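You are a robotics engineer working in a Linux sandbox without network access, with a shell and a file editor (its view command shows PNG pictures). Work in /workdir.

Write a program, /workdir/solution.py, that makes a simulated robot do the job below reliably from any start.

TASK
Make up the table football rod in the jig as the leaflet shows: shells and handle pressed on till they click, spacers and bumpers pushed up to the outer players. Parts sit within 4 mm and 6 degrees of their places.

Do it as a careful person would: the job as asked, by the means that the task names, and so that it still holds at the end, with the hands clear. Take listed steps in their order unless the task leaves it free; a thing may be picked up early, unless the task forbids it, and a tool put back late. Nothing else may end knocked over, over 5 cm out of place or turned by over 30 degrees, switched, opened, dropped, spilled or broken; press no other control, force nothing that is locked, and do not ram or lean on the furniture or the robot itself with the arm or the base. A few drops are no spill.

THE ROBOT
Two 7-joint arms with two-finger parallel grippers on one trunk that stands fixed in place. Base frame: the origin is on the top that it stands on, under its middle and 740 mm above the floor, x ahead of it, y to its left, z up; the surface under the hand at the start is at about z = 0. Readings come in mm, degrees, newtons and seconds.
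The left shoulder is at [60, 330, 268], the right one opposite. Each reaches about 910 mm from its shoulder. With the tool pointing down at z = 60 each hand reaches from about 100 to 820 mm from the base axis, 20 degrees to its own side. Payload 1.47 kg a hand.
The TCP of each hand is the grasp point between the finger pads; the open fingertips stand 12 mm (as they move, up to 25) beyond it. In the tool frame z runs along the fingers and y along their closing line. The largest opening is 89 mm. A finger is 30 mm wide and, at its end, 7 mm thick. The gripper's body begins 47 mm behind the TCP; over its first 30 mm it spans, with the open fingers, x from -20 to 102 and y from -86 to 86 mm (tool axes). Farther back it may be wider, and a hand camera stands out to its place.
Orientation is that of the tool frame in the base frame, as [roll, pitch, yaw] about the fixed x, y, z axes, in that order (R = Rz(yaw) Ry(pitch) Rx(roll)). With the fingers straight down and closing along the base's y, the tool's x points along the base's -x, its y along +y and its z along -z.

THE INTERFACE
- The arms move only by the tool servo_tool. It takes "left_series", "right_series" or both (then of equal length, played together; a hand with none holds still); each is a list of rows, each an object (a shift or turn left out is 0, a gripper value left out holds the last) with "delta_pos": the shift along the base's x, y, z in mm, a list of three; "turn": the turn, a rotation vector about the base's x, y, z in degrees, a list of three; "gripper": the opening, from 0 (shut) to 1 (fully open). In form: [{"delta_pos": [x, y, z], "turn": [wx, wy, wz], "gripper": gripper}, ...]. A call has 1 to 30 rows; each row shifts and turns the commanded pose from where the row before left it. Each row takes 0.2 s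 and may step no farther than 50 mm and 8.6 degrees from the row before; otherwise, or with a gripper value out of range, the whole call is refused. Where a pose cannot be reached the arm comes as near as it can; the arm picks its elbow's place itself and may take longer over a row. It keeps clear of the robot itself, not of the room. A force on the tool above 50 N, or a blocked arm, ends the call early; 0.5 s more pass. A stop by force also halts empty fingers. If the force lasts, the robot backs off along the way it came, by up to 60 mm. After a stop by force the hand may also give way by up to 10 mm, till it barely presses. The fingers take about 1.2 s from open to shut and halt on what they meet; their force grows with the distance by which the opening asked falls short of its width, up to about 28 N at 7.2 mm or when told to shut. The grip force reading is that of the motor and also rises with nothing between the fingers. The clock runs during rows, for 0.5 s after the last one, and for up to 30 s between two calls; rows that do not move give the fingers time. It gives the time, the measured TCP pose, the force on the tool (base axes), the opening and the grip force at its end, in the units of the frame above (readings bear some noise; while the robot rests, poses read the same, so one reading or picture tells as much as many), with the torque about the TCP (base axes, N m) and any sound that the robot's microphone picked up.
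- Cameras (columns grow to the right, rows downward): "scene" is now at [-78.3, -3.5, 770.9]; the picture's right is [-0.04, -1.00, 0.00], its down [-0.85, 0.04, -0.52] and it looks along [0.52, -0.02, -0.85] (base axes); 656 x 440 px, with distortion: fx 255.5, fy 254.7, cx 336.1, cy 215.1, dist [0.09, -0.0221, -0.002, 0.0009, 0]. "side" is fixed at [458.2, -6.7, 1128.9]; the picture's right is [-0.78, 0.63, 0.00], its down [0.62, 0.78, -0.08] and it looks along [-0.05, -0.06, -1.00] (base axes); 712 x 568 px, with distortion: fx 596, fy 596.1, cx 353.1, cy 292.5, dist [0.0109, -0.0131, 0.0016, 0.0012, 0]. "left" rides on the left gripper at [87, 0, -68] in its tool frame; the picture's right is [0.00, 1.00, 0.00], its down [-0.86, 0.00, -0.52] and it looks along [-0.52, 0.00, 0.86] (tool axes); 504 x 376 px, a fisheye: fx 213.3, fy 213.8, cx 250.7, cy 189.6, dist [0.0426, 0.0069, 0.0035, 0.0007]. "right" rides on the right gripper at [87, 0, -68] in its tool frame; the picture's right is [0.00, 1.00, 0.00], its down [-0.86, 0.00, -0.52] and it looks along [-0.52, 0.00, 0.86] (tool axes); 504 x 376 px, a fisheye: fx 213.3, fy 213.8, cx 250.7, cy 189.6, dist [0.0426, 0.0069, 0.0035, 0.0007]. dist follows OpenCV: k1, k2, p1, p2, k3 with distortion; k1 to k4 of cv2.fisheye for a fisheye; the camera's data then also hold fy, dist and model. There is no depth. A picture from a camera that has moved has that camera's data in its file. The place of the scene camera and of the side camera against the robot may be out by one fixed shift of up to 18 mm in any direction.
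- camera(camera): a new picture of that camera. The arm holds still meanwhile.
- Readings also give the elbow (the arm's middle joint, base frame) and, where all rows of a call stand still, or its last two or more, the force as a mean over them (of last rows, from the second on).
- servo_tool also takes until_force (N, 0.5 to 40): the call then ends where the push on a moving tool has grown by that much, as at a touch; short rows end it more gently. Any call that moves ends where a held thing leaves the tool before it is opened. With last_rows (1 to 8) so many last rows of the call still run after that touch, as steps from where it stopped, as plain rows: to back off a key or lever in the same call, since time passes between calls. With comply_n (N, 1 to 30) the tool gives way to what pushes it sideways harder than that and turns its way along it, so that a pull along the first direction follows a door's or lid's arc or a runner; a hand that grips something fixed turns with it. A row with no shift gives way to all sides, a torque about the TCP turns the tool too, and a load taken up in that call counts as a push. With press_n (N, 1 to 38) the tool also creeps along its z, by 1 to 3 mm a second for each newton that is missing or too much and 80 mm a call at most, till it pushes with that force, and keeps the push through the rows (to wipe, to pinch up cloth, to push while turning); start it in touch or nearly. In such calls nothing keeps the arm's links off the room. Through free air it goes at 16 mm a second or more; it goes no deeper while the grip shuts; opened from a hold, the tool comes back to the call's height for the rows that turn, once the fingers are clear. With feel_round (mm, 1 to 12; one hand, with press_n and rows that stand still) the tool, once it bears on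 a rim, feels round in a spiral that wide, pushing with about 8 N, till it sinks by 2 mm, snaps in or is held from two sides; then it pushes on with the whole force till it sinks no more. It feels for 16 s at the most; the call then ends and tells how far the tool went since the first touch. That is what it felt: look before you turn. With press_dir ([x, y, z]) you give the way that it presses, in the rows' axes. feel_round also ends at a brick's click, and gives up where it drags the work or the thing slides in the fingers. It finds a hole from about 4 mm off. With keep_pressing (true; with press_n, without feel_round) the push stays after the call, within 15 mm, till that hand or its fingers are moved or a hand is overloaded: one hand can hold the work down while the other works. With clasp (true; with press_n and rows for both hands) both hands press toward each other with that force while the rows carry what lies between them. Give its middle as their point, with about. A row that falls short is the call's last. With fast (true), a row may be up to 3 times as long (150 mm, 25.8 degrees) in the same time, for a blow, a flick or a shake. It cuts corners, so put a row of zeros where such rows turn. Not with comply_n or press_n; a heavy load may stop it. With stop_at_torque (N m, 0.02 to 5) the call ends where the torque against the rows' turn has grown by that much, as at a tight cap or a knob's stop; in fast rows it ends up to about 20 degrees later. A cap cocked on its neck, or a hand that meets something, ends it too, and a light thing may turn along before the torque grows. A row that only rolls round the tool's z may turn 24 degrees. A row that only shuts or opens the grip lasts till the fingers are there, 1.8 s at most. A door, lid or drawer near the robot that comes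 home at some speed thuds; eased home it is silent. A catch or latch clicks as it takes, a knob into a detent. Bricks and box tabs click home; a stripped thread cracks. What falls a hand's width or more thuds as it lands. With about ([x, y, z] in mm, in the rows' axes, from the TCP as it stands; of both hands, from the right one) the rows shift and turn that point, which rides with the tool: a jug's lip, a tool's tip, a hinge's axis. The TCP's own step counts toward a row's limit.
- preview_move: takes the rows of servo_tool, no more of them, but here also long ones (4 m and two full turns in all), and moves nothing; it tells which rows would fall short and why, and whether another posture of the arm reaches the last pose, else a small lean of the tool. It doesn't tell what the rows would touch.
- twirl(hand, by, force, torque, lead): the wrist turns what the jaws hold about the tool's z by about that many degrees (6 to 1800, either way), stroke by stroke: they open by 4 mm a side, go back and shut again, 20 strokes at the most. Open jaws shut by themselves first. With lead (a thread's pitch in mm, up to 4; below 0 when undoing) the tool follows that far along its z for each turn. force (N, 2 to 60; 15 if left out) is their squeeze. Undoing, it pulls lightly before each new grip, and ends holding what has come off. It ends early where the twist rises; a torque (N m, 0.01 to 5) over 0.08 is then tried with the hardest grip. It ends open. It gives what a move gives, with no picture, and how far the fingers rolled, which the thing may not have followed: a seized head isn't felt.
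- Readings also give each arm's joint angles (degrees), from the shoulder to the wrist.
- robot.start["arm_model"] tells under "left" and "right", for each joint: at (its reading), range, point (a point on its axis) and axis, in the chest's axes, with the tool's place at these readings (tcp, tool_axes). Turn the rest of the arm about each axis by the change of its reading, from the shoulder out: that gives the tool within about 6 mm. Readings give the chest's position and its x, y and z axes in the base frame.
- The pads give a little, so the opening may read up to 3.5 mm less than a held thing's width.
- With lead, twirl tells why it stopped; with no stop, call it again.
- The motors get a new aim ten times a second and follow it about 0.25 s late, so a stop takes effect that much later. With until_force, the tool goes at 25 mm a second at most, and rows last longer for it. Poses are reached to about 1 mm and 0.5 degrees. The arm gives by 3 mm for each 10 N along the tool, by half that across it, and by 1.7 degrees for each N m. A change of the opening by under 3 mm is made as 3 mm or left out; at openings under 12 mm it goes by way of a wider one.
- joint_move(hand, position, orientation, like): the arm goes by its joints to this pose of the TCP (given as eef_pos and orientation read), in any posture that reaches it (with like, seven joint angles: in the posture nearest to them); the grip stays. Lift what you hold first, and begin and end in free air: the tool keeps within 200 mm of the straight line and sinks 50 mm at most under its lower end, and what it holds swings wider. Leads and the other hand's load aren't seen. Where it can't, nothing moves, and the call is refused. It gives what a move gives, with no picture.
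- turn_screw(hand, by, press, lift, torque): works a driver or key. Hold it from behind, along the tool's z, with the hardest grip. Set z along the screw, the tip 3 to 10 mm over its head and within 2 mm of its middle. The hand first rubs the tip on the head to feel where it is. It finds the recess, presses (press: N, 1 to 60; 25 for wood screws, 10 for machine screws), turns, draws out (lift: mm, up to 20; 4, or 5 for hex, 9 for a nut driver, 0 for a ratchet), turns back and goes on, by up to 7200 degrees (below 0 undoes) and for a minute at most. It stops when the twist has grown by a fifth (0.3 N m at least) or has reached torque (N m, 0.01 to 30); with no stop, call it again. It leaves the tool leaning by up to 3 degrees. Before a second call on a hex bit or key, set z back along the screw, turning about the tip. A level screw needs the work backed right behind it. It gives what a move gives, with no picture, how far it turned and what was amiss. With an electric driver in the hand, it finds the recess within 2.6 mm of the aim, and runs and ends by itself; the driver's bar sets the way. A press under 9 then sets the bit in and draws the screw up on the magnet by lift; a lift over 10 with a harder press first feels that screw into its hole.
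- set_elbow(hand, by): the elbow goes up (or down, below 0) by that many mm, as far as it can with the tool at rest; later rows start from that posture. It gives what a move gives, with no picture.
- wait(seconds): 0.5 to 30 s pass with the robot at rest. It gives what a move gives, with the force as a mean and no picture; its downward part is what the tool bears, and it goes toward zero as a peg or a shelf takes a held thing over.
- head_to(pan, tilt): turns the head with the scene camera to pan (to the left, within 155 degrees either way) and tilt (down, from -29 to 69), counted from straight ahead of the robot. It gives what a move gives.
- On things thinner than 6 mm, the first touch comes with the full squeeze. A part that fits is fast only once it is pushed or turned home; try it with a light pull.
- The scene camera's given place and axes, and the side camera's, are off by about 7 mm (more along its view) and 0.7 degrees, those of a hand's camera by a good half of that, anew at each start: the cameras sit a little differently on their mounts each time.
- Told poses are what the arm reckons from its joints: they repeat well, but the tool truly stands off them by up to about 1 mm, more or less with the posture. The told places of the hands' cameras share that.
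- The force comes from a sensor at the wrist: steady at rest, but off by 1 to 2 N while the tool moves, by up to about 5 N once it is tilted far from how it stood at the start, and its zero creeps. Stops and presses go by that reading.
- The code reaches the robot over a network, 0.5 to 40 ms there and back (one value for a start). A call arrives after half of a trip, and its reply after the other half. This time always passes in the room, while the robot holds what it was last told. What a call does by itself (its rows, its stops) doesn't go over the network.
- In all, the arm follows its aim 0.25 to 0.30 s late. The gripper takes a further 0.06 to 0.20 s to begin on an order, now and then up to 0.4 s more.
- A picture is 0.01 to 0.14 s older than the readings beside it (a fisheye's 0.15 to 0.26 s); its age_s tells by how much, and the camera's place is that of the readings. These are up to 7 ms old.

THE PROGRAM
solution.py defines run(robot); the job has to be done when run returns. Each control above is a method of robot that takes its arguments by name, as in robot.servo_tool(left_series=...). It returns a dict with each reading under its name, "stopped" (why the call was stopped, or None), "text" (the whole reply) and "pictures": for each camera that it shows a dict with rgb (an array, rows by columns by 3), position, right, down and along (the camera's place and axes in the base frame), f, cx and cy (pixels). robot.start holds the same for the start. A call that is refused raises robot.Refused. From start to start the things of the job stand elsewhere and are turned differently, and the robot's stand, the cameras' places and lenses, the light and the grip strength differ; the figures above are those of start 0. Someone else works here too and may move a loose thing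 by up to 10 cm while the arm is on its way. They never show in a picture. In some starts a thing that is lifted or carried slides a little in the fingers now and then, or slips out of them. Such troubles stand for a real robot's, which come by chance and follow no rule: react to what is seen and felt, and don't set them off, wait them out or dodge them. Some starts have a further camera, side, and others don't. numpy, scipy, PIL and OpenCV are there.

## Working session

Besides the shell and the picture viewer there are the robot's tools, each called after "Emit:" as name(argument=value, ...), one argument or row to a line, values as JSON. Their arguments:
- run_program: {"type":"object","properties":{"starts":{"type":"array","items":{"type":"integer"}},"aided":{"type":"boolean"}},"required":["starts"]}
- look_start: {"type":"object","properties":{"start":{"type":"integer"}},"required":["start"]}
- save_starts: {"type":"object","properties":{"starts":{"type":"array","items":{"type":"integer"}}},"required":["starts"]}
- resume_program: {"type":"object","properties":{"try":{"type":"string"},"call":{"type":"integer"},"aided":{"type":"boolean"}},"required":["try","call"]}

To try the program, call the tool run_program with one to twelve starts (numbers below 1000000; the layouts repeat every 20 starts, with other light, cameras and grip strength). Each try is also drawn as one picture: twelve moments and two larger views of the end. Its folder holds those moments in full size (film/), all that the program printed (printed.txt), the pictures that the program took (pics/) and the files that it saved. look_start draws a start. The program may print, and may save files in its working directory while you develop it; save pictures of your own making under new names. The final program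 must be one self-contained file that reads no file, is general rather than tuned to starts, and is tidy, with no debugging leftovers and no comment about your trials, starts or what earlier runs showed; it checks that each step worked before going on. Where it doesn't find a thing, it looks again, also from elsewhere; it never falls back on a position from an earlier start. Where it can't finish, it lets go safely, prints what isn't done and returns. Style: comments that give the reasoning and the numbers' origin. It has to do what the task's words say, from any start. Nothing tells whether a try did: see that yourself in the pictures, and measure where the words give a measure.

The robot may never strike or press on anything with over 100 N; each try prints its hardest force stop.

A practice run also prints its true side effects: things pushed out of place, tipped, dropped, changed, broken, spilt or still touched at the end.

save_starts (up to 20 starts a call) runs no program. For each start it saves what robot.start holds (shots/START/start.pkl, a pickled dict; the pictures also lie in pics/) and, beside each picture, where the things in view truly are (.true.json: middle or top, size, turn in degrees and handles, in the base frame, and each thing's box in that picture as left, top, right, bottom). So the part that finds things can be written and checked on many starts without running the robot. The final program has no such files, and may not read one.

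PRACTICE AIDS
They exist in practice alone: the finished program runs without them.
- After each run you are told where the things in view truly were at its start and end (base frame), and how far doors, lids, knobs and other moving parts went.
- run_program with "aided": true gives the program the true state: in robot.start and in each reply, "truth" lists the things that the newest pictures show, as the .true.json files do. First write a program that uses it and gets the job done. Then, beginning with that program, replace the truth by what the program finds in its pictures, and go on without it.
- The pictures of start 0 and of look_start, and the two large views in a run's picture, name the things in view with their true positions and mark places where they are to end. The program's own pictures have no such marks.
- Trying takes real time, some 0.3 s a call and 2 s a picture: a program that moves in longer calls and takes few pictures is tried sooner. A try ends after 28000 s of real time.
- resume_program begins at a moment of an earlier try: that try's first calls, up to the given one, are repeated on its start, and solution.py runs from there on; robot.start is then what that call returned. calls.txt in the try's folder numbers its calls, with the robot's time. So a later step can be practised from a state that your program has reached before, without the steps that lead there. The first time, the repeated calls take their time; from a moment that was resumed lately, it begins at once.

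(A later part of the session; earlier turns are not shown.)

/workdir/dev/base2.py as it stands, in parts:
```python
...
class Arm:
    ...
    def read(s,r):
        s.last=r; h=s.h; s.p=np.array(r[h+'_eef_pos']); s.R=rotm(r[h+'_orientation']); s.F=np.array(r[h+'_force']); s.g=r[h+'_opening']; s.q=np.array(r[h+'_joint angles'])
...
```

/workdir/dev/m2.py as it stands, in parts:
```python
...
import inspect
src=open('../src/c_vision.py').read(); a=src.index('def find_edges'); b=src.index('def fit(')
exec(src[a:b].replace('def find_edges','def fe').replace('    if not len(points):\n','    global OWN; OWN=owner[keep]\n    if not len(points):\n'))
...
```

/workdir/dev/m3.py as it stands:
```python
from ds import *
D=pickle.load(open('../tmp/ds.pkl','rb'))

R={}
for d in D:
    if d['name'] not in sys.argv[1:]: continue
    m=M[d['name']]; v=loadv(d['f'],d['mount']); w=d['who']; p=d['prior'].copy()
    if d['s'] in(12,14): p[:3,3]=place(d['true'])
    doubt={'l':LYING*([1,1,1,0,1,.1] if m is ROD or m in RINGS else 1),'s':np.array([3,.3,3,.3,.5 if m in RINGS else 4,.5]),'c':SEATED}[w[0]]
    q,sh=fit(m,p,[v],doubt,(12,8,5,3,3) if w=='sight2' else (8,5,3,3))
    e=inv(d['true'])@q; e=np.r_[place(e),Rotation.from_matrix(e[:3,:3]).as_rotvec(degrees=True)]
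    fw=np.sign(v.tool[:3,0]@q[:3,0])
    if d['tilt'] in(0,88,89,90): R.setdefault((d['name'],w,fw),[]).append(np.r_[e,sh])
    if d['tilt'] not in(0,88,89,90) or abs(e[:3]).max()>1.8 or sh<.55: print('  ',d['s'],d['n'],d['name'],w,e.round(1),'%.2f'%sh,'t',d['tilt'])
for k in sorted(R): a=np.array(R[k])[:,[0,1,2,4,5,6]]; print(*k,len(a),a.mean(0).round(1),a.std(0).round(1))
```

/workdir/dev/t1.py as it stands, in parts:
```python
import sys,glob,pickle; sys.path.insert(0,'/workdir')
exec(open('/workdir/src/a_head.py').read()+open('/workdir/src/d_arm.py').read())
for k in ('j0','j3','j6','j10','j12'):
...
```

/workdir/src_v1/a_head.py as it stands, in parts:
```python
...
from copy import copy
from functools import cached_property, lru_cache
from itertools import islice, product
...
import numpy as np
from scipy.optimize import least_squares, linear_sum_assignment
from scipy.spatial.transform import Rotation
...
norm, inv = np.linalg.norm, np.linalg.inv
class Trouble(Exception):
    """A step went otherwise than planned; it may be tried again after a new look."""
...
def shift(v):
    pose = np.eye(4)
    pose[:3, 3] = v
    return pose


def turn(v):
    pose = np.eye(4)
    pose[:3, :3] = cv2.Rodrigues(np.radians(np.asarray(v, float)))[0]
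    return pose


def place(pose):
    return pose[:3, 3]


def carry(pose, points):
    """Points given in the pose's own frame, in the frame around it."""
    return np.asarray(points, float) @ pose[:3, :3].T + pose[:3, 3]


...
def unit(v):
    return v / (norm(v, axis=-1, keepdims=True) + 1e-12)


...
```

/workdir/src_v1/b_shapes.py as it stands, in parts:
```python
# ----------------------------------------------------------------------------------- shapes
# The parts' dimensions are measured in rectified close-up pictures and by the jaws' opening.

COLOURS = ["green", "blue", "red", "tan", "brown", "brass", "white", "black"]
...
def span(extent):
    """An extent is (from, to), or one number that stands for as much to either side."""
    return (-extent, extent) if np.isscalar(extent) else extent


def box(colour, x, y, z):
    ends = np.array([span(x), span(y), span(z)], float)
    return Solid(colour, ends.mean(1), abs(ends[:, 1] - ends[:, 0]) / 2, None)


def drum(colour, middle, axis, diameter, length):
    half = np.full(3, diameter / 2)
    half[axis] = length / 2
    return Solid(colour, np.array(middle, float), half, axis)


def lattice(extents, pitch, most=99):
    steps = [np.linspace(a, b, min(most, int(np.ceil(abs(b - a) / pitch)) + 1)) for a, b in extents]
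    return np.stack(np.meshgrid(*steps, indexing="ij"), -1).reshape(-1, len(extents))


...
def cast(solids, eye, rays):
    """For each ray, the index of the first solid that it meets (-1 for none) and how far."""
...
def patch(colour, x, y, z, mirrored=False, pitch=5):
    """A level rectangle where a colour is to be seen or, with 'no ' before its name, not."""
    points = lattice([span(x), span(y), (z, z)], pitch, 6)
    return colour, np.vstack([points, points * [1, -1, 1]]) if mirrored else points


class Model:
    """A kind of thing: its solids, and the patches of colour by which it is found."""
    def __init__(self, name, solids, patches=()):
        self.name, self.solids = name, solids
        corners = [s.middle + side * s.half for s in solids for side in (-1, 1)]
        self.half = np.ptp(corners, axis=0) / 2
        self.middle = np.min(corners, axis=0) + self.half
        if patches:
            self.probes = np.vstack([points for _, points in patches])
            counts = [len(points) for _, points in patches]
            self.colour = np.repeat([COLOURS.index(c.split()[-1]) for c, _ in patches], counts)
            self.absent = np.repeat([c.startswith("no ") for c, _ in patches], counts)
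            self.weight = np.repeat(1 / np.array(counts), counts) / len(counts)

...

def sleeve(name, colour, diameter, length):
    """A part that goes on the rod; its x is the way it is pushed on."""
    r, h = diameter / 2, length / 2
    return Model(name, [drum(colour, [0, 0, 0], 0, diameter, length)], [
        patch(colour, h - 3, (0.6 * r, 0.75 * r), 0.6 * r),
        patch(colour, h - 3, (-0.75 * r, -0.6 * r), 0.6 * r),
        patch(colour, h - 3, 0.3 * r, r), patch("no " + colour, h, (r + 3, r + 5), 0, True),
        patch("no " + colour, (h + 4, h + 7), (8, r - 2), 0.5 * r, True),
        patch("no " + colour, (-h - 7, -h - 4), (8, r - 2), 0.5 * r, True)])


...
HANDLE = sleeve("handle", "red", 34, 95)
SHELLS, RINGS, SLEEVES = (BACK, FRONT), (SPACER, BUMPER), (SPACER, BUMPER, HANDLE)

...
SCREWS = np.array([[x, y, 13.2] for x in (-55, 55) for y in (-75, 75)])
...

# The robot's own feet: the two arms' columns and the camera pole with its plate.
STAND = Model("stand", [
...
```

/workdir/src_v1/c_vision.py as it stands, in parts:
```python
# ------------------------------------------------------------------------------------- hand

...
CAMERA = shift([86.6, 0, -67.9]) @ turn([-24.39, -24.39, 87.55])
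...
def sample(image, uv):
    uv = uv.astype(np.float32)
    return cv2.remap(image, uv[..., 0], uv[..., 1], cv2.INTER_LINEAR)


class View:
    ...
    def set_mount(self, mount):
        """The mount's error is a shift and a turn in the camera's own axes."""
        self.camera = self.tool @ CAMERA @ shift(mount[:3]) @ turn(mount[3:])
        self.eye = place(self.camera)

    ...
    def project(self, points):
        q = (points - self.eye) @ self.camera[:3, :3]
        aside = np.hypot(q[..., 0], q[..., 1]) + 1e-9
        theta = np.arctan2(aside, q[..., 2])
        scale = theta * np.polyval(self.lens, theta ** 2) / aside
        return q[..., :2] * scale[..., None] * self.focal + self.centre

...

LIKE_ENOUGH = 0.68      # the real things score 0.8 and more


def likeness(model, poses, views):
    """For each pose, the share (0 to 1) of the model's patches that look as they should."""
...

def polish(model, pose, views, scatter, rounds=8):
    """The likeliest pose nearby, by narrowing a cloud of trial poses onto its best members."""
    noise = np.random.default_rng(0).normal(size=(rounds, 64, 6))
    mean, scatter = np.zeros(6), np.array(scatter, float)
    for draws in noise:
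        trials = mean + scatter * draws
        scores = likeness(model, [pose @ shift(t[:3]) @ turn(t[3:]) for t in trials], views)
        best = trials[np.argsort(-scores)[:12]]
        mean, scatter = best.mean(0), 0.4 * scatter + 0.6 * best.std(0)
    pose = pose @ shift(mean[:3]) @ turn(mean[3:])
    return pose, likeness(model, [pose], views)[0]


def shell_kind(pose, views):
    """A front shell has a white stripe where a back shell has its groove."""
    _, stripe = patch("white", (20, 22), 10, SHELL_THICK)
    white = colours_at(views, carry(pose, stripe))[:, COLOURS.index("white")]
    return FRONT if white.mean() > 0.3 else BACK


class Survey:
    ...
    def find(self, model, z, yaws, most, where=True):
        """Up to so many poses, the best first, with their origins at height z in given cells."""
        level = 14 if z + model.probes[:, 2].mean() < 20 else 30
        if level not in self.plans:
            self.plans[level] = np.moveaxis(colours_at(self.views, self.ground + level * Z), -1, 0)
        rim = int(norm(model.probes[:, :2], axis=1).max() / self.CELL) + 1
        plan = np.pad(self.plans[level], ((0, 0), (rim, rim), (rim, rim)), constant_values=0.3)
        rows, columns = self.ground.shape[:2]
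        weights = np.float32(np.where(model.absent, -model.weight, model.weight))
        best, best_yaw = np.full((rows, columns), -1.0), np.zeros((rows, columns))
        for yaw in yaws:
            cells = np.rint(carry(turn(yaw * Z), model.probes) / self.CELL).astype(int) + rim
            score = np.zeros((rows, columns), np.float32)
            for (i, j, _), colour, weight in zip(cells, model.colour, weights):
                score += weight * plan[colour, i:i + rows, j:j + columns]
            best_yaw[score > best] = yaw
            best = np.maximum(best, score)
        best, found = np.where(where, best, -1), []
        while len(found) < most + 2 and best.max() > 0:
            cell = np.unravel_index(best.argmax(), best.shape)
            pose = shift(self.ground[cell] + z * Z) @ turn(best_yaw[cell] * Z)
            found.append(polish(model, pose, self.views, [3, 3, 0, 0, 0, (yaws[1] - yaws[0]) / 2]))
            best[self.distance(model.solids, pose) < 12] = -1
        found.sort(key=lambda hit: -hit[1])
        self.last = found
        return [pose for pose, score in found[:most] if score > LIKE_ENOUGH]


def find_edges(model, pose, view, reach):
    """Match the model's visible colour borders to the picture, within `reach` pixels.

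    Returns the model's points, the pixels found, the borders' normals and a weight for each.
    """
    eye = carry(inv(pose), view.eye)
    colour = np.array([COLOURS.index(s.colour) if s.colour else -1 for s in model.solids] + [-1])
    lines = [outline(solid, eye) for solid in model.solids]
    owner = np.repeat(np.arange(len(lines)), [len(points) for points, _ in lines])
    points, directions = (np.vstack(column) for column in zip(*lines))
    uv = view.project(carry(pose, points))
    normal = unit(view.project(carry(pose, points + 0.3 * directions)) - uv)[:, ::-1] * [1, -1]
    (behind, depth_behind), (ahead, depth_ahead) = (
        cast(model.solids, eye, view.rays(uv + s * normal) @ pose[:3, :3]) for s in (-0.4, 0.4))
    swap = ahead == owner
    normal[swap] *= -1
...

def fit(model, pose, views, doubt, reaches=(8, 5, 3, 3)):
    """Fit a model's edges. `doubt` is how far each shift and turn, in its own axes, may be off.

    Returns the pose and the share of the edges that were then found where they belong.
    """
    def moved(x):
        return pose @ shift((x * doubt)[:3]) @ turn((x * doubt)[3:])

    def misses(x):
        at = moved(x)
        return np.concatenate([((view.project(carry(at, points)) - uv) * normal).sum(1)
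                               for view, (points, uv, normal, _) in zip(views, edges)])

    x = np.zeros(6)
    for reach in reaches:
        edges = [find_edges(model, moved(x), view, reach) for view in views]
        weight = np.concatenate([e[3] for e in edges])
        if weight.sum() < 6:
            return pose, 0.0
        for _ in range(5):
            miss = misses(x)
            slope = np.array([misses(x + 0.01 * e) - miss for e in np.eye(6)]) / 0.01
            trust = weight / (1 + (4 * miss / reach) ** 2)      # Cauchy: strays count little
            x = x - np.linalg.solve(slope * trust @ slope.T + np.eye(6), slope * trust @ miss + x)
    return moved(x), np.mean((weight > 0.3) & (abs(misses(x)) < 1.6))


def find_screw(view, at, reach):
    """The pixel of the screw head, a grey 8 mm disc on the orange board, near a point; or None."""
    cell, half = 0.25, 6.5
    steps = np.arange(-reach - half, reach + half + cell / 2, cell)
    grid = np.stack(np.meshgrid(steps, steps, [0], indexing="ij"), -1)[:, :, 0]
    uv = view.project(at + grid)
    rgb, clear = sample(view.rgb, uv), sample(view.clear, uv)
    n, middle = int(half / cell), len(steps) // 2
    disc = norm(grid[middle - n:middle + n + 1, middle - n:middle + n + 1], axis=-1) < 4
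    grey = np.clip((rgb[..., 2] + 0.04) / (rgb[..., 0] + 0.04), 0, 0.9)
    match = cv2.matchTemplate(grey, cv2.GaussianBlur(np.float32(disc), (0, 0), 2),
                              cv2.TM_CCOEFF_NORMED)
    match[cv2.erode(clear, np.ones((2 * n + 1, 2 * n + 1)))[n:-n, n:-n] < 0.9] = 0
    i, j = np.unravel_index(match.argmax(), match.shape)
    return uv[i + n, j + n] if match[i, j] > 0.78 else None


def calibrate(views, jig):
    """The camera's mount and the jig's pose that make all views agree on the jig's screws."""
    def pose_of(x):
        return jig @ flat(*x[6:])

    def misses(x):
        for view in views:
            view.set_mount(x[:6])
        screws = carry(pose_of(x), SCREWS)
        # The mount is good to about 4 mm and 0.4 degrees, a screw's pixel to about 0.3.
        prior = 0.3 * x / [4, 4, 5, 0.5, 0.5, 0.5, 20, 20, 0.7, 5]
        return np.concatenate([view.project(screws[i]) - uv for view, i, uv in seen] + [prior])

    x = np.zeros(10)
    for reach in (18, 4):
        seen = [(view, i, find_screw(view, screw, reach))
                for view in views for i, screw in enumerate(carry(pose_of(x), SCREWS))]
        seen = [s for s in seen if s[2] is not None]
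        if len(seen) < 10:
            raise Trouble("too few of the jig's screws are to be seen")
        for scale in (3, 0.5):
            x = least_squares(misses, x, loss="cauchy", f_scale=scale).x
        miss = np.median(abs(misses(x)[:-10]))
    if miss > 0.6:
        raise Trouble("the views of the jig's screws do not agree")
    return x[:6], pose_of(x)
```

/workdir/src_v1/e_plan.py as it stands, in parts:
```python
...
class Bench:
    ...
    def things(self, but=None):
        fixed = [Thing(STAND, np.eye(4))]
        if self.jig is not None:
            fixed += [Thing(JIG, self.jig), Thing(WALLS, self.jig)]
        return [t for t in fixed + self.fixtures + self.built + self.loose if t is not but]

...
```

```bash
cd /workdir
cp -r src src_v1; python3 - <<'E'
import re
p='src/b_shapes.py'; s=open(p).read()
s=s.replace("# The parts' dimensions are measured in rectified close-up pictures and by the jaws' opening.",
"# The dimensions are measured in close-up pictures. They are those of the outlines, which rounded\n# edges make up to 1 mm smaller than the parts.")
a=s.index('def sleeve('); b=s.index('SHELLS, RINGS, SLEEVES =')
s=s[:a]+'''def sleeve(name, *solids):
    """A part that goes on the rod; its x is the way it is pushed on."""
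    colour, (h, r, _) = solids[0].colour, Model(name, solids).half
    return Model(name, solids, [
        patch(colour, h - 3, (0.6 * r, 0.75 * r), 0.6 * r),
        patch(colour, h - 3, (-0.75 * r, -0.6 * r), 0.6 * r),
        patch(colour, h - 3, 0.3 * r, r), patch("no " + colour, h, (r + 3, r + 5), 0, True),
        patch("no " + colour, (h + 5, h + 8), (8, r - 2), 0.5 * r, True),
        patch("no " + colour, (-h - 8, -h - 5), (8, r - 2), 0.5 * r, True)])


SPACER = sleeve("spacer", drum("white", [0, 0, 0], 0, 25, 11))
BUMPER = sleeve("bumper", drum("black", [0, 0, 0], 0, 29.2, 24.4))
HANDLE = sleeve("handle", drum("red", [-22, 0, 0], 0, 32.8, 49), drum("red", [24.7, 0, 0], 0, 31, 44.4))
'''+s[b:]
s=s.replace('''        self.name, self.solids = name, solids
''','''        self.name, self.solids = name, solids
        # Each solid's colour; the last entry serves the index -1, which stands for no solid.
        self.paint = np.array([COLOURS.index(s.colour) if s.colour else -1 for s in solids] + [-1])
''')
a=s.index("# The robot's own feet"); b=s.index("# ------------------------------------------------------------------------------------- hand")
s=s[:a]+'''# The arms' columns, as wide as the robot keeps its hands from them, and the camera pole.
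STAND = Model("stand", [
    drum(None, [60, y, height / 2], 2, diameter, height) for y in (-330, 330)
    for diameter, height in ((170, 90), (148, 320))] + [
    drum(None, [0, 0, 40], 2, 100, 80), box(None, (-40, 68), 27, (80, 104)),
    box(None, 20, 20, (0, 700))])


'''+s[b:]
open(p,'w').write(s)

p='src/c_vision.py'; s=open(p).read()
s=s.replace('''LIKE_ENOUGH = 0.68      # the real things score 0.8 and more


def likeness(model, poses, views):''','''def likeness(model, views, poses):''')
a=s.index('def polish('); b=s.index('def shell_kind')
s=s[:a]+'''def polish(score, pose, scatter, rounds=8):
    """The best pose nearby and its score, by narrowing a cloud of trials onto its best members."""
    mean, scatter = np.zeros(6), np.array(scatter, float)
    for draws in np.random.default_rng(0).normal(size=(rounds, 64, 6)):
        trials = mean + scatter * draws
        best = trials[np.argsort(score([nudged(pose, trial) for trial in trials]))[-12:]]
        mean, scatter = best.mean(0), 0.4 * scatter + 0.6 * best.std(0)
    return nudged(pose, mean), score([nudged(pose, mean)])[0]


'''+s[b:]
s=s.replace('''"""Up to so many poses, the best first, with their origins at height z in given cells."""''','''"""So many poses with their likeness, the best first; their origins at z in given cells."""''')
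s=s.replace("while len(found) < most + 2 and","while len(found) < most and")
s=s.replace('''            found.append(polish(model, pose, self.views, [3, 3, 0, 0, 0, (yaws[1] - yaws[0]) / 2]))''','''            found.append(polish(partial(likeness, model, self.views), pose,
                                [3, 3, 0, 0, 0, (yaws[1] - yaws[0]) / 2]))''')
a=s.index('        found.sort(key'); b=s.index('def find_edges')
s=s[:a]+'''        return sorted(found, key=lambda hit: -hit[1])


class CloseUp:
    """Pictures round a point, to compare with a part drawn in any pose among the known things."""

    def __init__(self, views, at, radius, things):
        self.bundles = []
        for view in views:
            points = at + lattice([span(radius), span(radius), (0, 0)], radius / 22)
            uv, rays = view.project(points)[None], unit(points - view.eye)
            seen = [sample(np.ascontiguousarray(c), uv)[0] for c in np.moveaxis(view.colours, -1, 0)]
            # Each pixel votes for or against each colour; the last column is for no colour.
            votes = np.c_[2 * np.transpose(seen) - 1, np.zeros(len(rays))] * sample(view.clear, uv).T
            depth, explained = -view.eye[2] / rays[:, 2], np.zeros(len(rays))
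            for model, pose in things:
                vote, far = self.draw(model, pose, view.eye, rays, votes)
                explained = np.where(far < depth, np.maximum(vote, 0), explained)
                depth = np.minimum(depth, far)
            self.bundles.append(((view.eye, rays, votes), depth, explained))

    @staticmethod
    def draw(model, pose, eye, rays, votes):
        hit, depth = cast(model.solids, carry(inv(pose), eye), rays @ pose[:3, :3])
        return votes[np.arange(len(rays)), model.paint[hit]], depth

    def gain(self, model, poses):
        """For each pose, how many more pixels agree once the part is drawn in."""
        gains = np.zeros(len(poses))
        for (i, pose), (bundle, depth, explained) in product(enumerate(poses), self.bundles):
            vote, far = self.draw(model, pose, *bundle)
            gains[i] += (vote - explained)[far < depth + 1].sum()
        return gains


'''+s[b:]
s=s.replace('''    eye = carry(inv(pose), view.eye)
    colour = np.array([COLOURS.index(s.colour) if s.colour else -1 for s in model.solids] + [-1])
''','''    eye, colour = carry(inv(pose), view.eye), model.paint
''')
a=s.index('def fit('); b=s.index('def find_screw')
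s=s[:a]+'''def refine(misses, x, weight, stray):
    """Least squares from x on, with a unit prior round zero; misses over `stray` count little."""
    for _ in range(5):
        miss = misses(x)
        slope = np.array([misses(x + 0.01 * e) - miss for e in np.eye(len(x))]) / 0.01
        trusted = slope * weight / (1 + (miss / stray) ** 2)
        x = x - np.linalg.solve(trusted @ slope.T + np.eye(len(x)), trusted @ miss + x)
    return x


def fit(model, pose, views, doubt, reaches=(8, 5, 3, 3)):
    """Fit a model's edges. `doubt` is how far each shift and turn, in its own axes, may be off.

    Returns the pose and the share of the edges that were then found where they belong.
    """
    def misses(x):
        at = nudged(pose, x * doubt)
        return np.concatenate([((view.project(carry(at, points)) - uv) * normal).sum(1)
                               for view, (points, uv, normal, _) in zip(views, edges)])

    x = np.zeros(6)
    for reach in reaches:
        edges = [find_edges(model, nudged(pose, x * doubt), view, reach) for view in views]
        weight = np.concatenate([e[3] for e in edges])
        if weight.sum() < 6:
            return pose, 0.0
        x = refine(misses, x, weight, reach / 4)
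    return nudged(pose, x * doubt), np.mean((weight > 0.3) & (abs(misses(x)) < 1.6))


'''+s[b:]
a=s.index('def calibrate(')
s=s[:a]+'''def calibrate(views, jig):
    """The camera's mount and the jig's pose that make all views agree on the jig's screws."""
    mount_doubt, jig_doubt = np.array([4, 4, 5, 0.5, 0.5, 0.5]), np.array([20, 20, 0, 0, 0, 5])

    def misses(x):
        for view in views:
            view.set_mount(x[:6] * mount_doubt)
        screws = carry(nudged(jig, x[6:] * jig_doubt), SCREWS)
        return np.concatenate([view.project(screws[i]) - uv for view, i, uv in seen])

    x = np.zeros(12)
    for reach in (18, 4):
        screws = carry(nudged(jig, x[6:] * jig_doubt), SCREWS)
        seen = [(view, i, find_screw(view, screws[i], reach)) for view in views for i in range(4)]
        seen = [s for s in seen if s[2] is not None]
        if len(seen) < 16:
            raise Trouble("too few of the jig's screws are to be seen")
        for stray in (5, 0.6):
            x = refine(misses, x, 1 / 0.3 ** 2, stray)      # a screw's pixel is good to 0.3
    if np.median(abs(misses(x))) > 0.6:
        raise Trouble("the views of the jig's screws do not agree")
    return x[:6] * mount_doubt, nudged(jig, x[6:] * jig_doubt)


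'''
s=s.replace("self.camera = self.tool @ CAMERA @ shift(mount[:3]) @ turn(mount[3:])","self.camera = nudged(self.tool @ CAMERA, mount)")
open(p,'w').write(s)

p='src/a_head.py'; s=open(p).read()
s=s.replace("cached_property, lru_cache","cached_property, lru_cache, partial").replace("least_squares, linear_sum_assignment","linear_sum_assignment")
s=s.replace('''def place(pose):''','''def nudged(pose, by):
    """The pose after a shift (by[:3]) and a turn (by[3:]) in its own axes."""
    return pose @ shift(by[:3]) @ turn(by[3:])


def place(pose):''')
open(p,'w').write(s)
E
cd dev; sed -i "s/^for m in SLEEVES: m.solids.*//; s/'s':np.array(\[3,.3,3,.3,4,.5\])/'s':np.array([3,.3,3,.3,.5 if m in RINGS else 4,.5])/" m3.py; python3 m3.py spacer bumper | grep sight2 | sed -E 's/ +/ /g'
```

```text
 1 70 spacer sight2 [-1.2 0. -1.4 -0. 0. 0. ] 0.43 t 90
 1 74 spacer sight2 [-1.7 0.9 -2.7 0. 0.1 -0. ] 0.62 t 90
 1 78 bumper sight2 [-5.9 0. -5. -0. -0. 0. ] 0.89 t 90
 1 82 bumper sight2 [-4.9 0.7 -5.3 -0. -0. -0. ] 0.73 t 90
 10 68 spacer sight2 [-2.8 0. 0.2 0. 0. 0. ] 0.43 t 90
 10 72 spacer sight2 [-3.2 -0.1 -2.2 -0. 0. -0. ] 0.67 t 90
 10 76 bumper sight2 [-5.2 0.3 -5.7 -0. -0. 0. ] 0.89 t 90
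 10 85 bumper sight2 [-4.4 0.3 -3.9 0. -0. 0. ] 1.00 t 90
 10 89 bumper sight2 [-5.3 0.2 -4.2 -0. -0. -0. ] 0.68 t 90
 15 80 spacer sight2 [-2.9 0. -2.7 -0. 0.1 0. ] 0.33 t 90
 2 61 spacer sight2 [ 1.8 0.1 -1.3 -0. -0. -0. ] 0.62 t 90
 2 65 spacer sight2 [-2.6 -0.3 -2.6 -0. 0.1 0. ] 0.71 t 90
 2 69 bumper sight2 [ 4.2 -0.1 -4.9 -0. 0.1 0. ] 0.96 t 90
 2 73 bumper sight2 [-4.6 0.1 -4.7 -0. -0. 0. ] 0.74 t 90
 2 82 bumper sight2 [-4.3 -0.2 -5. -0. -0. 0. ] 0.69 t 90
 2 91 bumper sight2 [-4.7 -0.7 -5. -0. -0. 0. ] 0.67 t 90
 2 100 bumper sight2 [-3.7 -0.1 -3.4 -0. -0.1 0. ] 0.96 t 90
 2 109 bumper sight2 [-3.8 -0.3 -4.4 -0. -0. 0. ] 1.00 t 90
 3 68 spacer sight2 [ 0.9 -0.2 0.5 0. 0. 0. ] 0.00 t 90
 3 72 spacer sight2 [-1.5 -0.7 -2.2 -0. 0.1 0. ] 0.88 t 90
 3 76 bumper sight2 [-4.5 -0.3 -4.7 -0. -0. 0. ] 0.78 t 90
 3 80 bumper sight2 [-4.4 -0.2 -3.9 -0. -0. 0. ] 0.78 t 90
bumper sight2 -1.0 1 [ 4.2 -0.1 -4.9 0.1 0. 1. ] [0. 0. 0. 0. 0. 0.]
bumper sight2 1.0 12 [-4.6 -0. -4.6 -0. 0. 0.8] [0.6 0.4 0.6 0. 0. 0.1]
spacer sight2 -1.0 1 [ 1.8 0.1 -1.3 -0. -0. 0.6] [0. 0. 0. 0. 0. 0.]
spacer sight2 1.0 8 [-1.9 -0. -1.6 0. 0. 0.5] [1.2 0.4 1.2 0. 0. 0.3]Traceback (most recent call last):
  File "<stdin>", line 26, in <module>
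ValueError: substring not found
```

```bash
cd /workdir && ls && wc -l src/*.py dev/dbg.py && cat mk.sh lg.sh
```

```text
dev
lg.sh
lst.py
mk.sh
pics
runs
shots
solution.py
src
src_v1
start0
tmp
   87 src/a_head.py
  222 src/b_shapes.py
  311 src/c_vision.py
  161 src/d_arm.py
  219 src/e_plan.py
  336 src/f_job.py
   66 dev/dbg.py
 1402 total
#!/bin/bash
cd /workdir; if [ "$1" = final ]; then cat src/*.py > solution.py; else cat src/*.py dev/dbg.py $1 > solution.py; fi; (cd tmp; python3 -c "exec(open('../solution.py').read())")
#!/bin/bash
# lg.sh run  -> filtered log
sed -E 's/stops so far: [0-9]+, the hardest at [0-9]+ N ?//' runs/$1/log.txt | grep -vE '! (servo_tool|joint_move|set_elbow|wait) *$' | grep -v '! joint_move [lr]' | sed -E 's/ +/ /g; s/\[ /[/g; s/ \]/]/g' | cut -c1-${2:-170}
```

```bash
cd /workdir && cat src/a_head.py src/b_shapes.py
```

```text
"""Make up the table football rod in its jig.

The leaflet's order: three back shells into the nests (heads away from the robot), the rod into
their grooves (collars astride the middle player, long end to the right), three front shells
pressed on, two spacers, two bumpers, the handle.

Everything is found with the two hand cameras, whose mounts are first calibrated on the jig's
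screws. Lengths are in mm, angles in degrees, forces in N; a pose is a 4 x 4 matrix.
"""
from collections import namedtuple
from copy import copy
from functools import cached_property, lru_cache
from itertools import islice, product

import cv2
import numpy as np
from scipy.optimize import least_squares, linear_sum_assignment
from scipy.spatial.transform import Rotation

X, Y, Z = np.eye(3)
norm, inv = np.linalg.norm, np.linalg.inv


class Trouble(Exception):
    """A step went otherwise than planned; it may be tried again after a new look."""


# ------------------------------------------------------------------------------------ poses

def shift(v):
    pose = np.eye(4)
    pose[:3, 3] = v
    return pose


def turn(v):
    pose = np.eye(4)
    pose[:3, :3] = cv2.Rodrigues(np.radians(np.asarray(v, float)))[0]
    return pose


def place(pose):
    return pose[:3, 3]


def carry(pose, points):
    """Points given in the pose's own frame, in the frame around it."""
    return np.asarray(points, float) @ pose[:3, :3].T + pose[:3, 3]


def turn_between(a, b):
    """The rotation vector, in base axes, that takes pose a to pose b."""
    return Rotation.from_matrix(b[:3, :3] @ a[:3, :3].T).as_rotvec(degrees=True)


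def near(a, b, mm, degrees):
    return norm(place(a) - place(b)) <= mm and norm(turn_between(a, b)) <= degrees


def unit(v):
    return v / (norm(v, axis=-1, keepdims=True) + 1e-12)


def bearing(v):
    return np.degrees(np.arctan2(v[1], v[0]))


def angle(a, b):
    return np.degrees(np.arccos(np.clip(unit(a) @ unit(b), -1, 1)))


def wrap(a):
    return (a + 180) % 360 - 180


def flat(x, y, z, yaw):
    return shift([x, y, z]) @ turn(yaw * Z)


def tool_pose(at, twist, pitch=0):
    """Fingers down at a point, the camera's side toward the bearing `twist`.

    A positive pitch swings the fingertips toward the camera's side.
    """
    return shift(at) @ turn(twist * Z) @ turn(180 * X) @ turn(pitch * Y)


# ----------------------------------------------------------------------------------- shapes
# The parts' dimensions are measured in rectified close-up pictures and by the jaws' opening.

COLOURS = ["green", "blue", "red", "tan", "brown", "brass", "white", "black"]

Solid = namedtuple("Solid", "colour middle half axis")      # a box, or a cylinder about axis


def span(extent):
    """An extent is (from, to), or one number that stands for as much to either side."""
    return (-extent, extent) if np.isscalar(extent) else extent


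def box(colour, x, y, z):
    ends = np.array([span(x), span(y), span(z)], float)
    return Solid(colour, ends.mean(1), abs(ends[:, 1] - ends[:, 0]) / 2, None)


def drum(colour, middle, axis, diameter, length):
    half = np.full(3, diameter / 2)
    half[axis] = length / 2
    return Solid(colour, np.array(middle, float), half, axis)


def lattice(extents, pitch, most=99):
    steps = [np.linspace(a, b, min(most, int(np.ceil(abs(b - a) / pitch)) + 1)) for a, b in extents]
    return np.stack(np.meshgrid(*steps, indexing="ij"), -1).reshape(-1, len(extents))


def skin(solids, pitch):
    """Points spread over the solids' surfaces."""
    clouds = []
    for solid in solids:
        points = lattice([span(h) for h in solid.half], pitch)
        points = points[(abs(points) > solid.half - 1e-6).any(1)]
        if solid.axis is not None:
            across = np.arange(3) != solid.axis
            over = np.maximum(1, norm(points[:, across], axis=1) / solid.half[across][0])
            points[:, across] /= over[:, None]
        clouds.append(points + solid.middle)
    return np.vstack(clouds)


def distance(solids, points):
    """How far each point is from the nearest solid; below zero inside it."""
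    least = np.full(len(points), np.inf)
    for solid in solids:
        off = abs(points - solid.middle)
        out = off - solid.half
        if solid.axis is not None:
            across = np.arange(3) != solid.axis
            out = np.c_[out[:, solid.axis], norm(off[:, across], axis=1) - solid.half[across][0]]
        least = np.minimum(least, norm(np.maximum(out, 0), axis=1) + np.minimum(out.max(1), 0))
    return least


def cast(solids, eye, rays):
    """For each ray, the index of the first solid that it meets (-1 for none) and how far."""
    depths = []
    rays = np.where(abs(rays) < 1e-9, 1e-9, rays)
    for solid in solids:
        start = eye - solid.middle
        a, b = (-solid.half - start) / rays, (solid.half - start) / rays
        enter, leave = np.minimum(a, b).max(-1), np.maximum(a, b).min(-1)
        if solid.axis is not None:
            across = np.arange(3) != solid.axis
            s, r = start[across], rays[..., across]
            square = (r * r).sum(-1)
            nearest = -(r @ s) / square
            chord = nearest ** 2 - (s @ s - solid.half[across][0] ** 2) / square
            chord = np.sqrt(np.maximum(chord, 0))
            enter, leave = np.maximum(enter, nearest - chord), np.minimum(leave, nearest + chord)
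        depths.append(np.where((enter < leave) & (enter > 0), enter, np.inf))
    depth = np.min(depths, 0)
    return np.where(np.isfinite(depth), np.argmin(depths, 0), -1), depth


def outline(solid, eye):
    """Points, about 2 mm apart, on a solid's edges and silhouette, and the lines' directions."""
    axes, lines, points, directions = np.eye(3), [], [], []
    if solid.axis is None:
        for i, s, t in product(range(3), (-1, 1), (-1, 1)):
            lines.append((i, (s * axes[i - 1] + t * axes[i - 2]) * solid.half))
    else:
        i, radius = solid.axis, solid.half[solid.axis - 1]
        to_eye = (eye - solid.middle) * (1 - axes[i])
        cosine = min(1, radius / (norm(to_eye) + 1e-9))
        aside = np.cross(axes[i], unit(to_eye)) * np.sqrt(1 - cosine ** 2)
        a = np.linspace(0, 2 * np.pi, int(np.pi * radius), endpoint=False)[:, None]
        spokes = np.cos(a) * axes[i - 1] + np.sin(a) * axes[i - 2]
        for s in (-1, 1):
            lines.append((i, radius * (cosine * unit(to_eye) + s * aside)))
            points.append(radius * spokes + s * solid.half[i] * axes[i])
            directions.append(np.cross(axes[i], spokes))
    for i, offset in lines:
        along = lattice([span(max(0, solid.half[i] - 1.5))], 2, 20)     # corners are rounded
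        points.append(offset + along * axes[i])
        directions.append(np.tile(axes[i], (len(along), 1)))
    return np.vstack(points) + solid.middle, np.vstack(directions)


def patch(colour, x, y, z, mirrored=False, pitch=5):
    """A level rectangle where a colour is to be seen or, with 'no ' before its name, not."""
    points = lattice([span(x), span(y), (z, z)], pitch, 6)
    return colour, np.vstack([points, points * [1, -1, 1]]) if mirrored else points


class Model:
    """A kind of thing: its solids, and the patches of colour by which it is found."""

    def __init__(self, name, solids, patches=()):
        self.name, self.solids = name, solids
        corners = [s.middle + side * s.half for s in solids for side in (-1, 1)]
        self.half = np.ptp(corners, axis=0) / 2
        self.middle = np.min(corners, axis=0) + self.half
        if patches:
            self.probes = np.vstack([points for _, points in patches])
            counts = [len(points) for _, points in patches]
            self.colour = np.repeat([COLOURS.index(c.split()[-1]) for c, _ in patches], counts)
            self.absent = np.repeat([c.startswith("no ") for c, _ in patches], counts)
            self.weight = np.repeat(1 / np.array(counts), counts) / len(counts)

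    @cached_property
    def skin(self):
        return skin(self.solids, 6)


Thing = namedtuple("Thing", "model pose")

# A shell's x runs from foot to head; z = 0 is its underside as it goes into the jig.
SHELL_THICK = 14
SHELL_BODY = [box("black", (-56.2, -44), 11.7, (0, 13.7)), box("white", (-23, -2.8), 12.9, (0, 13.6))]
SHELL_LOOK = [
    patch("blue", (0, 12), 12, 14), patch("blue", (28, 31), 12, 14),
    patch("white", (-20, -6), 9, 14), patch("blue", (-39, -27), 5, 12),
    patch("tan", (39, 52), 6, 14), patch("black", (-54, -47), 8, 14),
    patch("no blue", (-40, 30), (22, 22), 7, True)]
BACK = Model("back shell", SHELL_BODY + [
    box("blue", (-44, -23), 8, (4, 13.7)), box("blue", (-2.8, 8), 15.7, (0, 13.6)),
    box("blue", (8, 22), 15.7, (0, 7.5)), box("blue", (22, 33), 15.7, (0, 14)),
    drum("tan", [45.5, 0, 7.3], 2, 23, 12.5),
    drum("white", [45.5, 0, 16], 2, 5.4, 4), drum("white", [-13, 0, 16.3], 2, 5.4, 4.6)], SHELL_LOOK)
FRONT = Model("front shell", SHELL_BODY + [
    box("blue", (-44, -23), 7.8, (0, 10)), box("blue", (-2.8, 33), 15.7, (0, 13.6)),
    drum("tan", [45.7, 0, 6], 2, 23, 10.8), drum("tan", [45.6, 0, 12.7], 2, 18, 2.6),
    box("white", (16.5, 24.2), 13.8, (13.6, 14.4))], SHELL_LOOK)

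# The rod's x runs toward its short end, from midway between the collars.
ROD_SHORT, ROD_LONG = 235, 300
ROD = Model("rod", [
    drum(None, [(ROD_SHORT - ROD_LONG) / 2, 0, 0], 0, 14, ROD_SHORT + ROD_LONG),
    drum("brass", [-21.6, 0, 0], 0, 21.2, 6.4), drum("brass", [21.6, 0, 0], 0, 21.2, 6.4)], [
    patch("brass", (-23, -21), 7, 6), patch("brass", (21, 23), 7, 6),
    patch("no brass", (-12, 12), 5, 4),
    patch("no brass", (-23, 23), (15, 15), 0, True),
    patch("white", (35, 225), 2, 4), patch("white", (-290, -35), 2, 4),
    patch("no green", (130, 228), 3, 0), patch("no green", (-293, -195), 3, 0),
    patch("green", (180, 240), (13, 13), 0, True), patch("green", (-305, -200), (13, 13), 0, True)])


def sleeve(name, colour, diameter, length):
    """A part that goes on the rod; its x is the way it is pushed on."""
    r, h = diameter / 2, length / 2
    return Model(name, [drum(colour, [0, 0, 0], 0, diameter, length)], [
        patch(colour, h - 3, (0.6 * r, 0.75 * r), 0.6 * r),
        patch(colour, h - 3, (-0.75 * r, -0.6 * r), 0.6 * r),
        patch(colour, h - 3, 0.3 * r, r), patch("no " + colour, h, (r + 3, r + 5), 0, True),
        patch("no " + colour, (h + 4, h + 7), (8, r - 2), 0.5 * r, True),
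        patch("no " + colour, (-h - 7, -h - 4), (8, r - 2), 0.5 * r, True)])


SPACER = sleeve("spacer", "white", 25, 12)
BUMPER = sleeve("bumper", "black", 30, 26)
HANDLE = sleeve("handle", "red", 34, 95)
SHELLS, RINGS, SLEEVES = (BACK, FRONT), (SPACER, BUMPER), (SPACER, BUMPER, HANDLE)

# The jig's x points away from the robot, from the middle of the middle nest.
NESTS = (-150, 0, 150)
NEST_FLOOR, NEST_WALL = 24, 32
ROD_SEAT = flat(15, 0, NEST_FLOOR + SHELL_THICK, 90)
PLAYER_SIDE = 150 + 16                  # the outer players' outer faces
SCREWS = np.array([[x, y, 13.2] for x in (-55, 55) for y in (-75, 75)])
JIG = Model("jig", [box(None, 70, 175, (0, 12))] + [
    box(None, x, (n - 20.5, n + 20.5), (12, top)) for n in NESTS
    for x, top in ((66, NEST_FLOOR), ((36, 66), NEST_WALL), ((-66, -36), NEST_WALL))], [
    patch("tan", 62, (30, 120), 12, True, 25), patch("brown", 60, 15, 26, False, 15),
    patch("brown", 60, (135, 165), 26, True, 15), patch("green", 60, (182, 186), 10, True, 25),
    patch("no tan", (78, 80), 160, 12), patch("green", (-80, -78), 160, 12)])

# The things that are only to be kept clear of have their length along y, like the jig.
GROOVE_FLOOR = 10
BATTEN = Model("batten", [box(None, 22, 190, (0, 12))], [
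    patch("brown", (13, 19), (55, 185), 12, True), patch("brown", (-19, -13), (55, 185), 12, True),
    patch("green", (27, 27), (20, 185), 8, True), patch("green", (-27, -27), (20, 185), 8, True),
    patch("green", 16, (196, 200), 8, True), patch("no white", 3, (60, 90), 12, True)])
REST = Model("rod rest", [box(None, 20, 150, (0, 11)), box(None, 20, (128, 150), (0, 31)),
                          box(None, 20, (-150, -128), (0, 31))], [
    patch("brown", (13, 17), (20, 146), 10, True), patch("brown", (-17, -13), (20, 146), 10, True),
    patch("green", (25, 25), (20, 146), 6, True), patch("green", (-25, -25), (20, 146), 6, True),
    patch("green", 17, (158, 175), 10, True)])
# The leaflet is an A3 sheet that leans back by 28 degrees from its foot, which is at x = 0.
LEAFLET_RISE = np.tan(np.radians(62))
LEAFLET = Model("leaflet", [
    box(None, (z / LEAFLET_RISE, 193), 210, (z, z + 12)) for z in range(0, 264, 12)], [
    patch("white", (3, 3), (20, 200), 3 * LEAFLET_RISE, True),
    patch("no white", (-8, -4), (20, 200), 0, True),
    patch("white", (25, 25), (20, 200), 25 * LEAFLET_RISE, True),
    patch("white", (12, 12), (195, 205), 12 * LEAFLET_RISE, True),
    patch("green", (12, 12), (217, 227), 12 * LEAFLET_RISE, True)])

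# The jig is screwed down, so the top's edges, and the walls behind two of them, are in its frame.
TOP = [box(None, (-325, 522), (-672, 595), 1000)]
WALLS = Model("walls", [box(None, (522, 700), 850, (0, 900)), box(None, 700, (-850, -672), (0, 900))])

# The robot's own feet: the two arms' columns and the camera pole with its plate.
STAND = Model("stand", [
    drum(None, [60, y, height / 2], 2, diameter, height) for y in (-330, 330)
    for diameter, height in ((128, 14), (100, 320))] + [
    drum(None, [0, 0, 40], 2, 92, 80), box(None, (-40, 68), 27, (80, 104)),
    box(None, 20, 20, (0, 700))])
```

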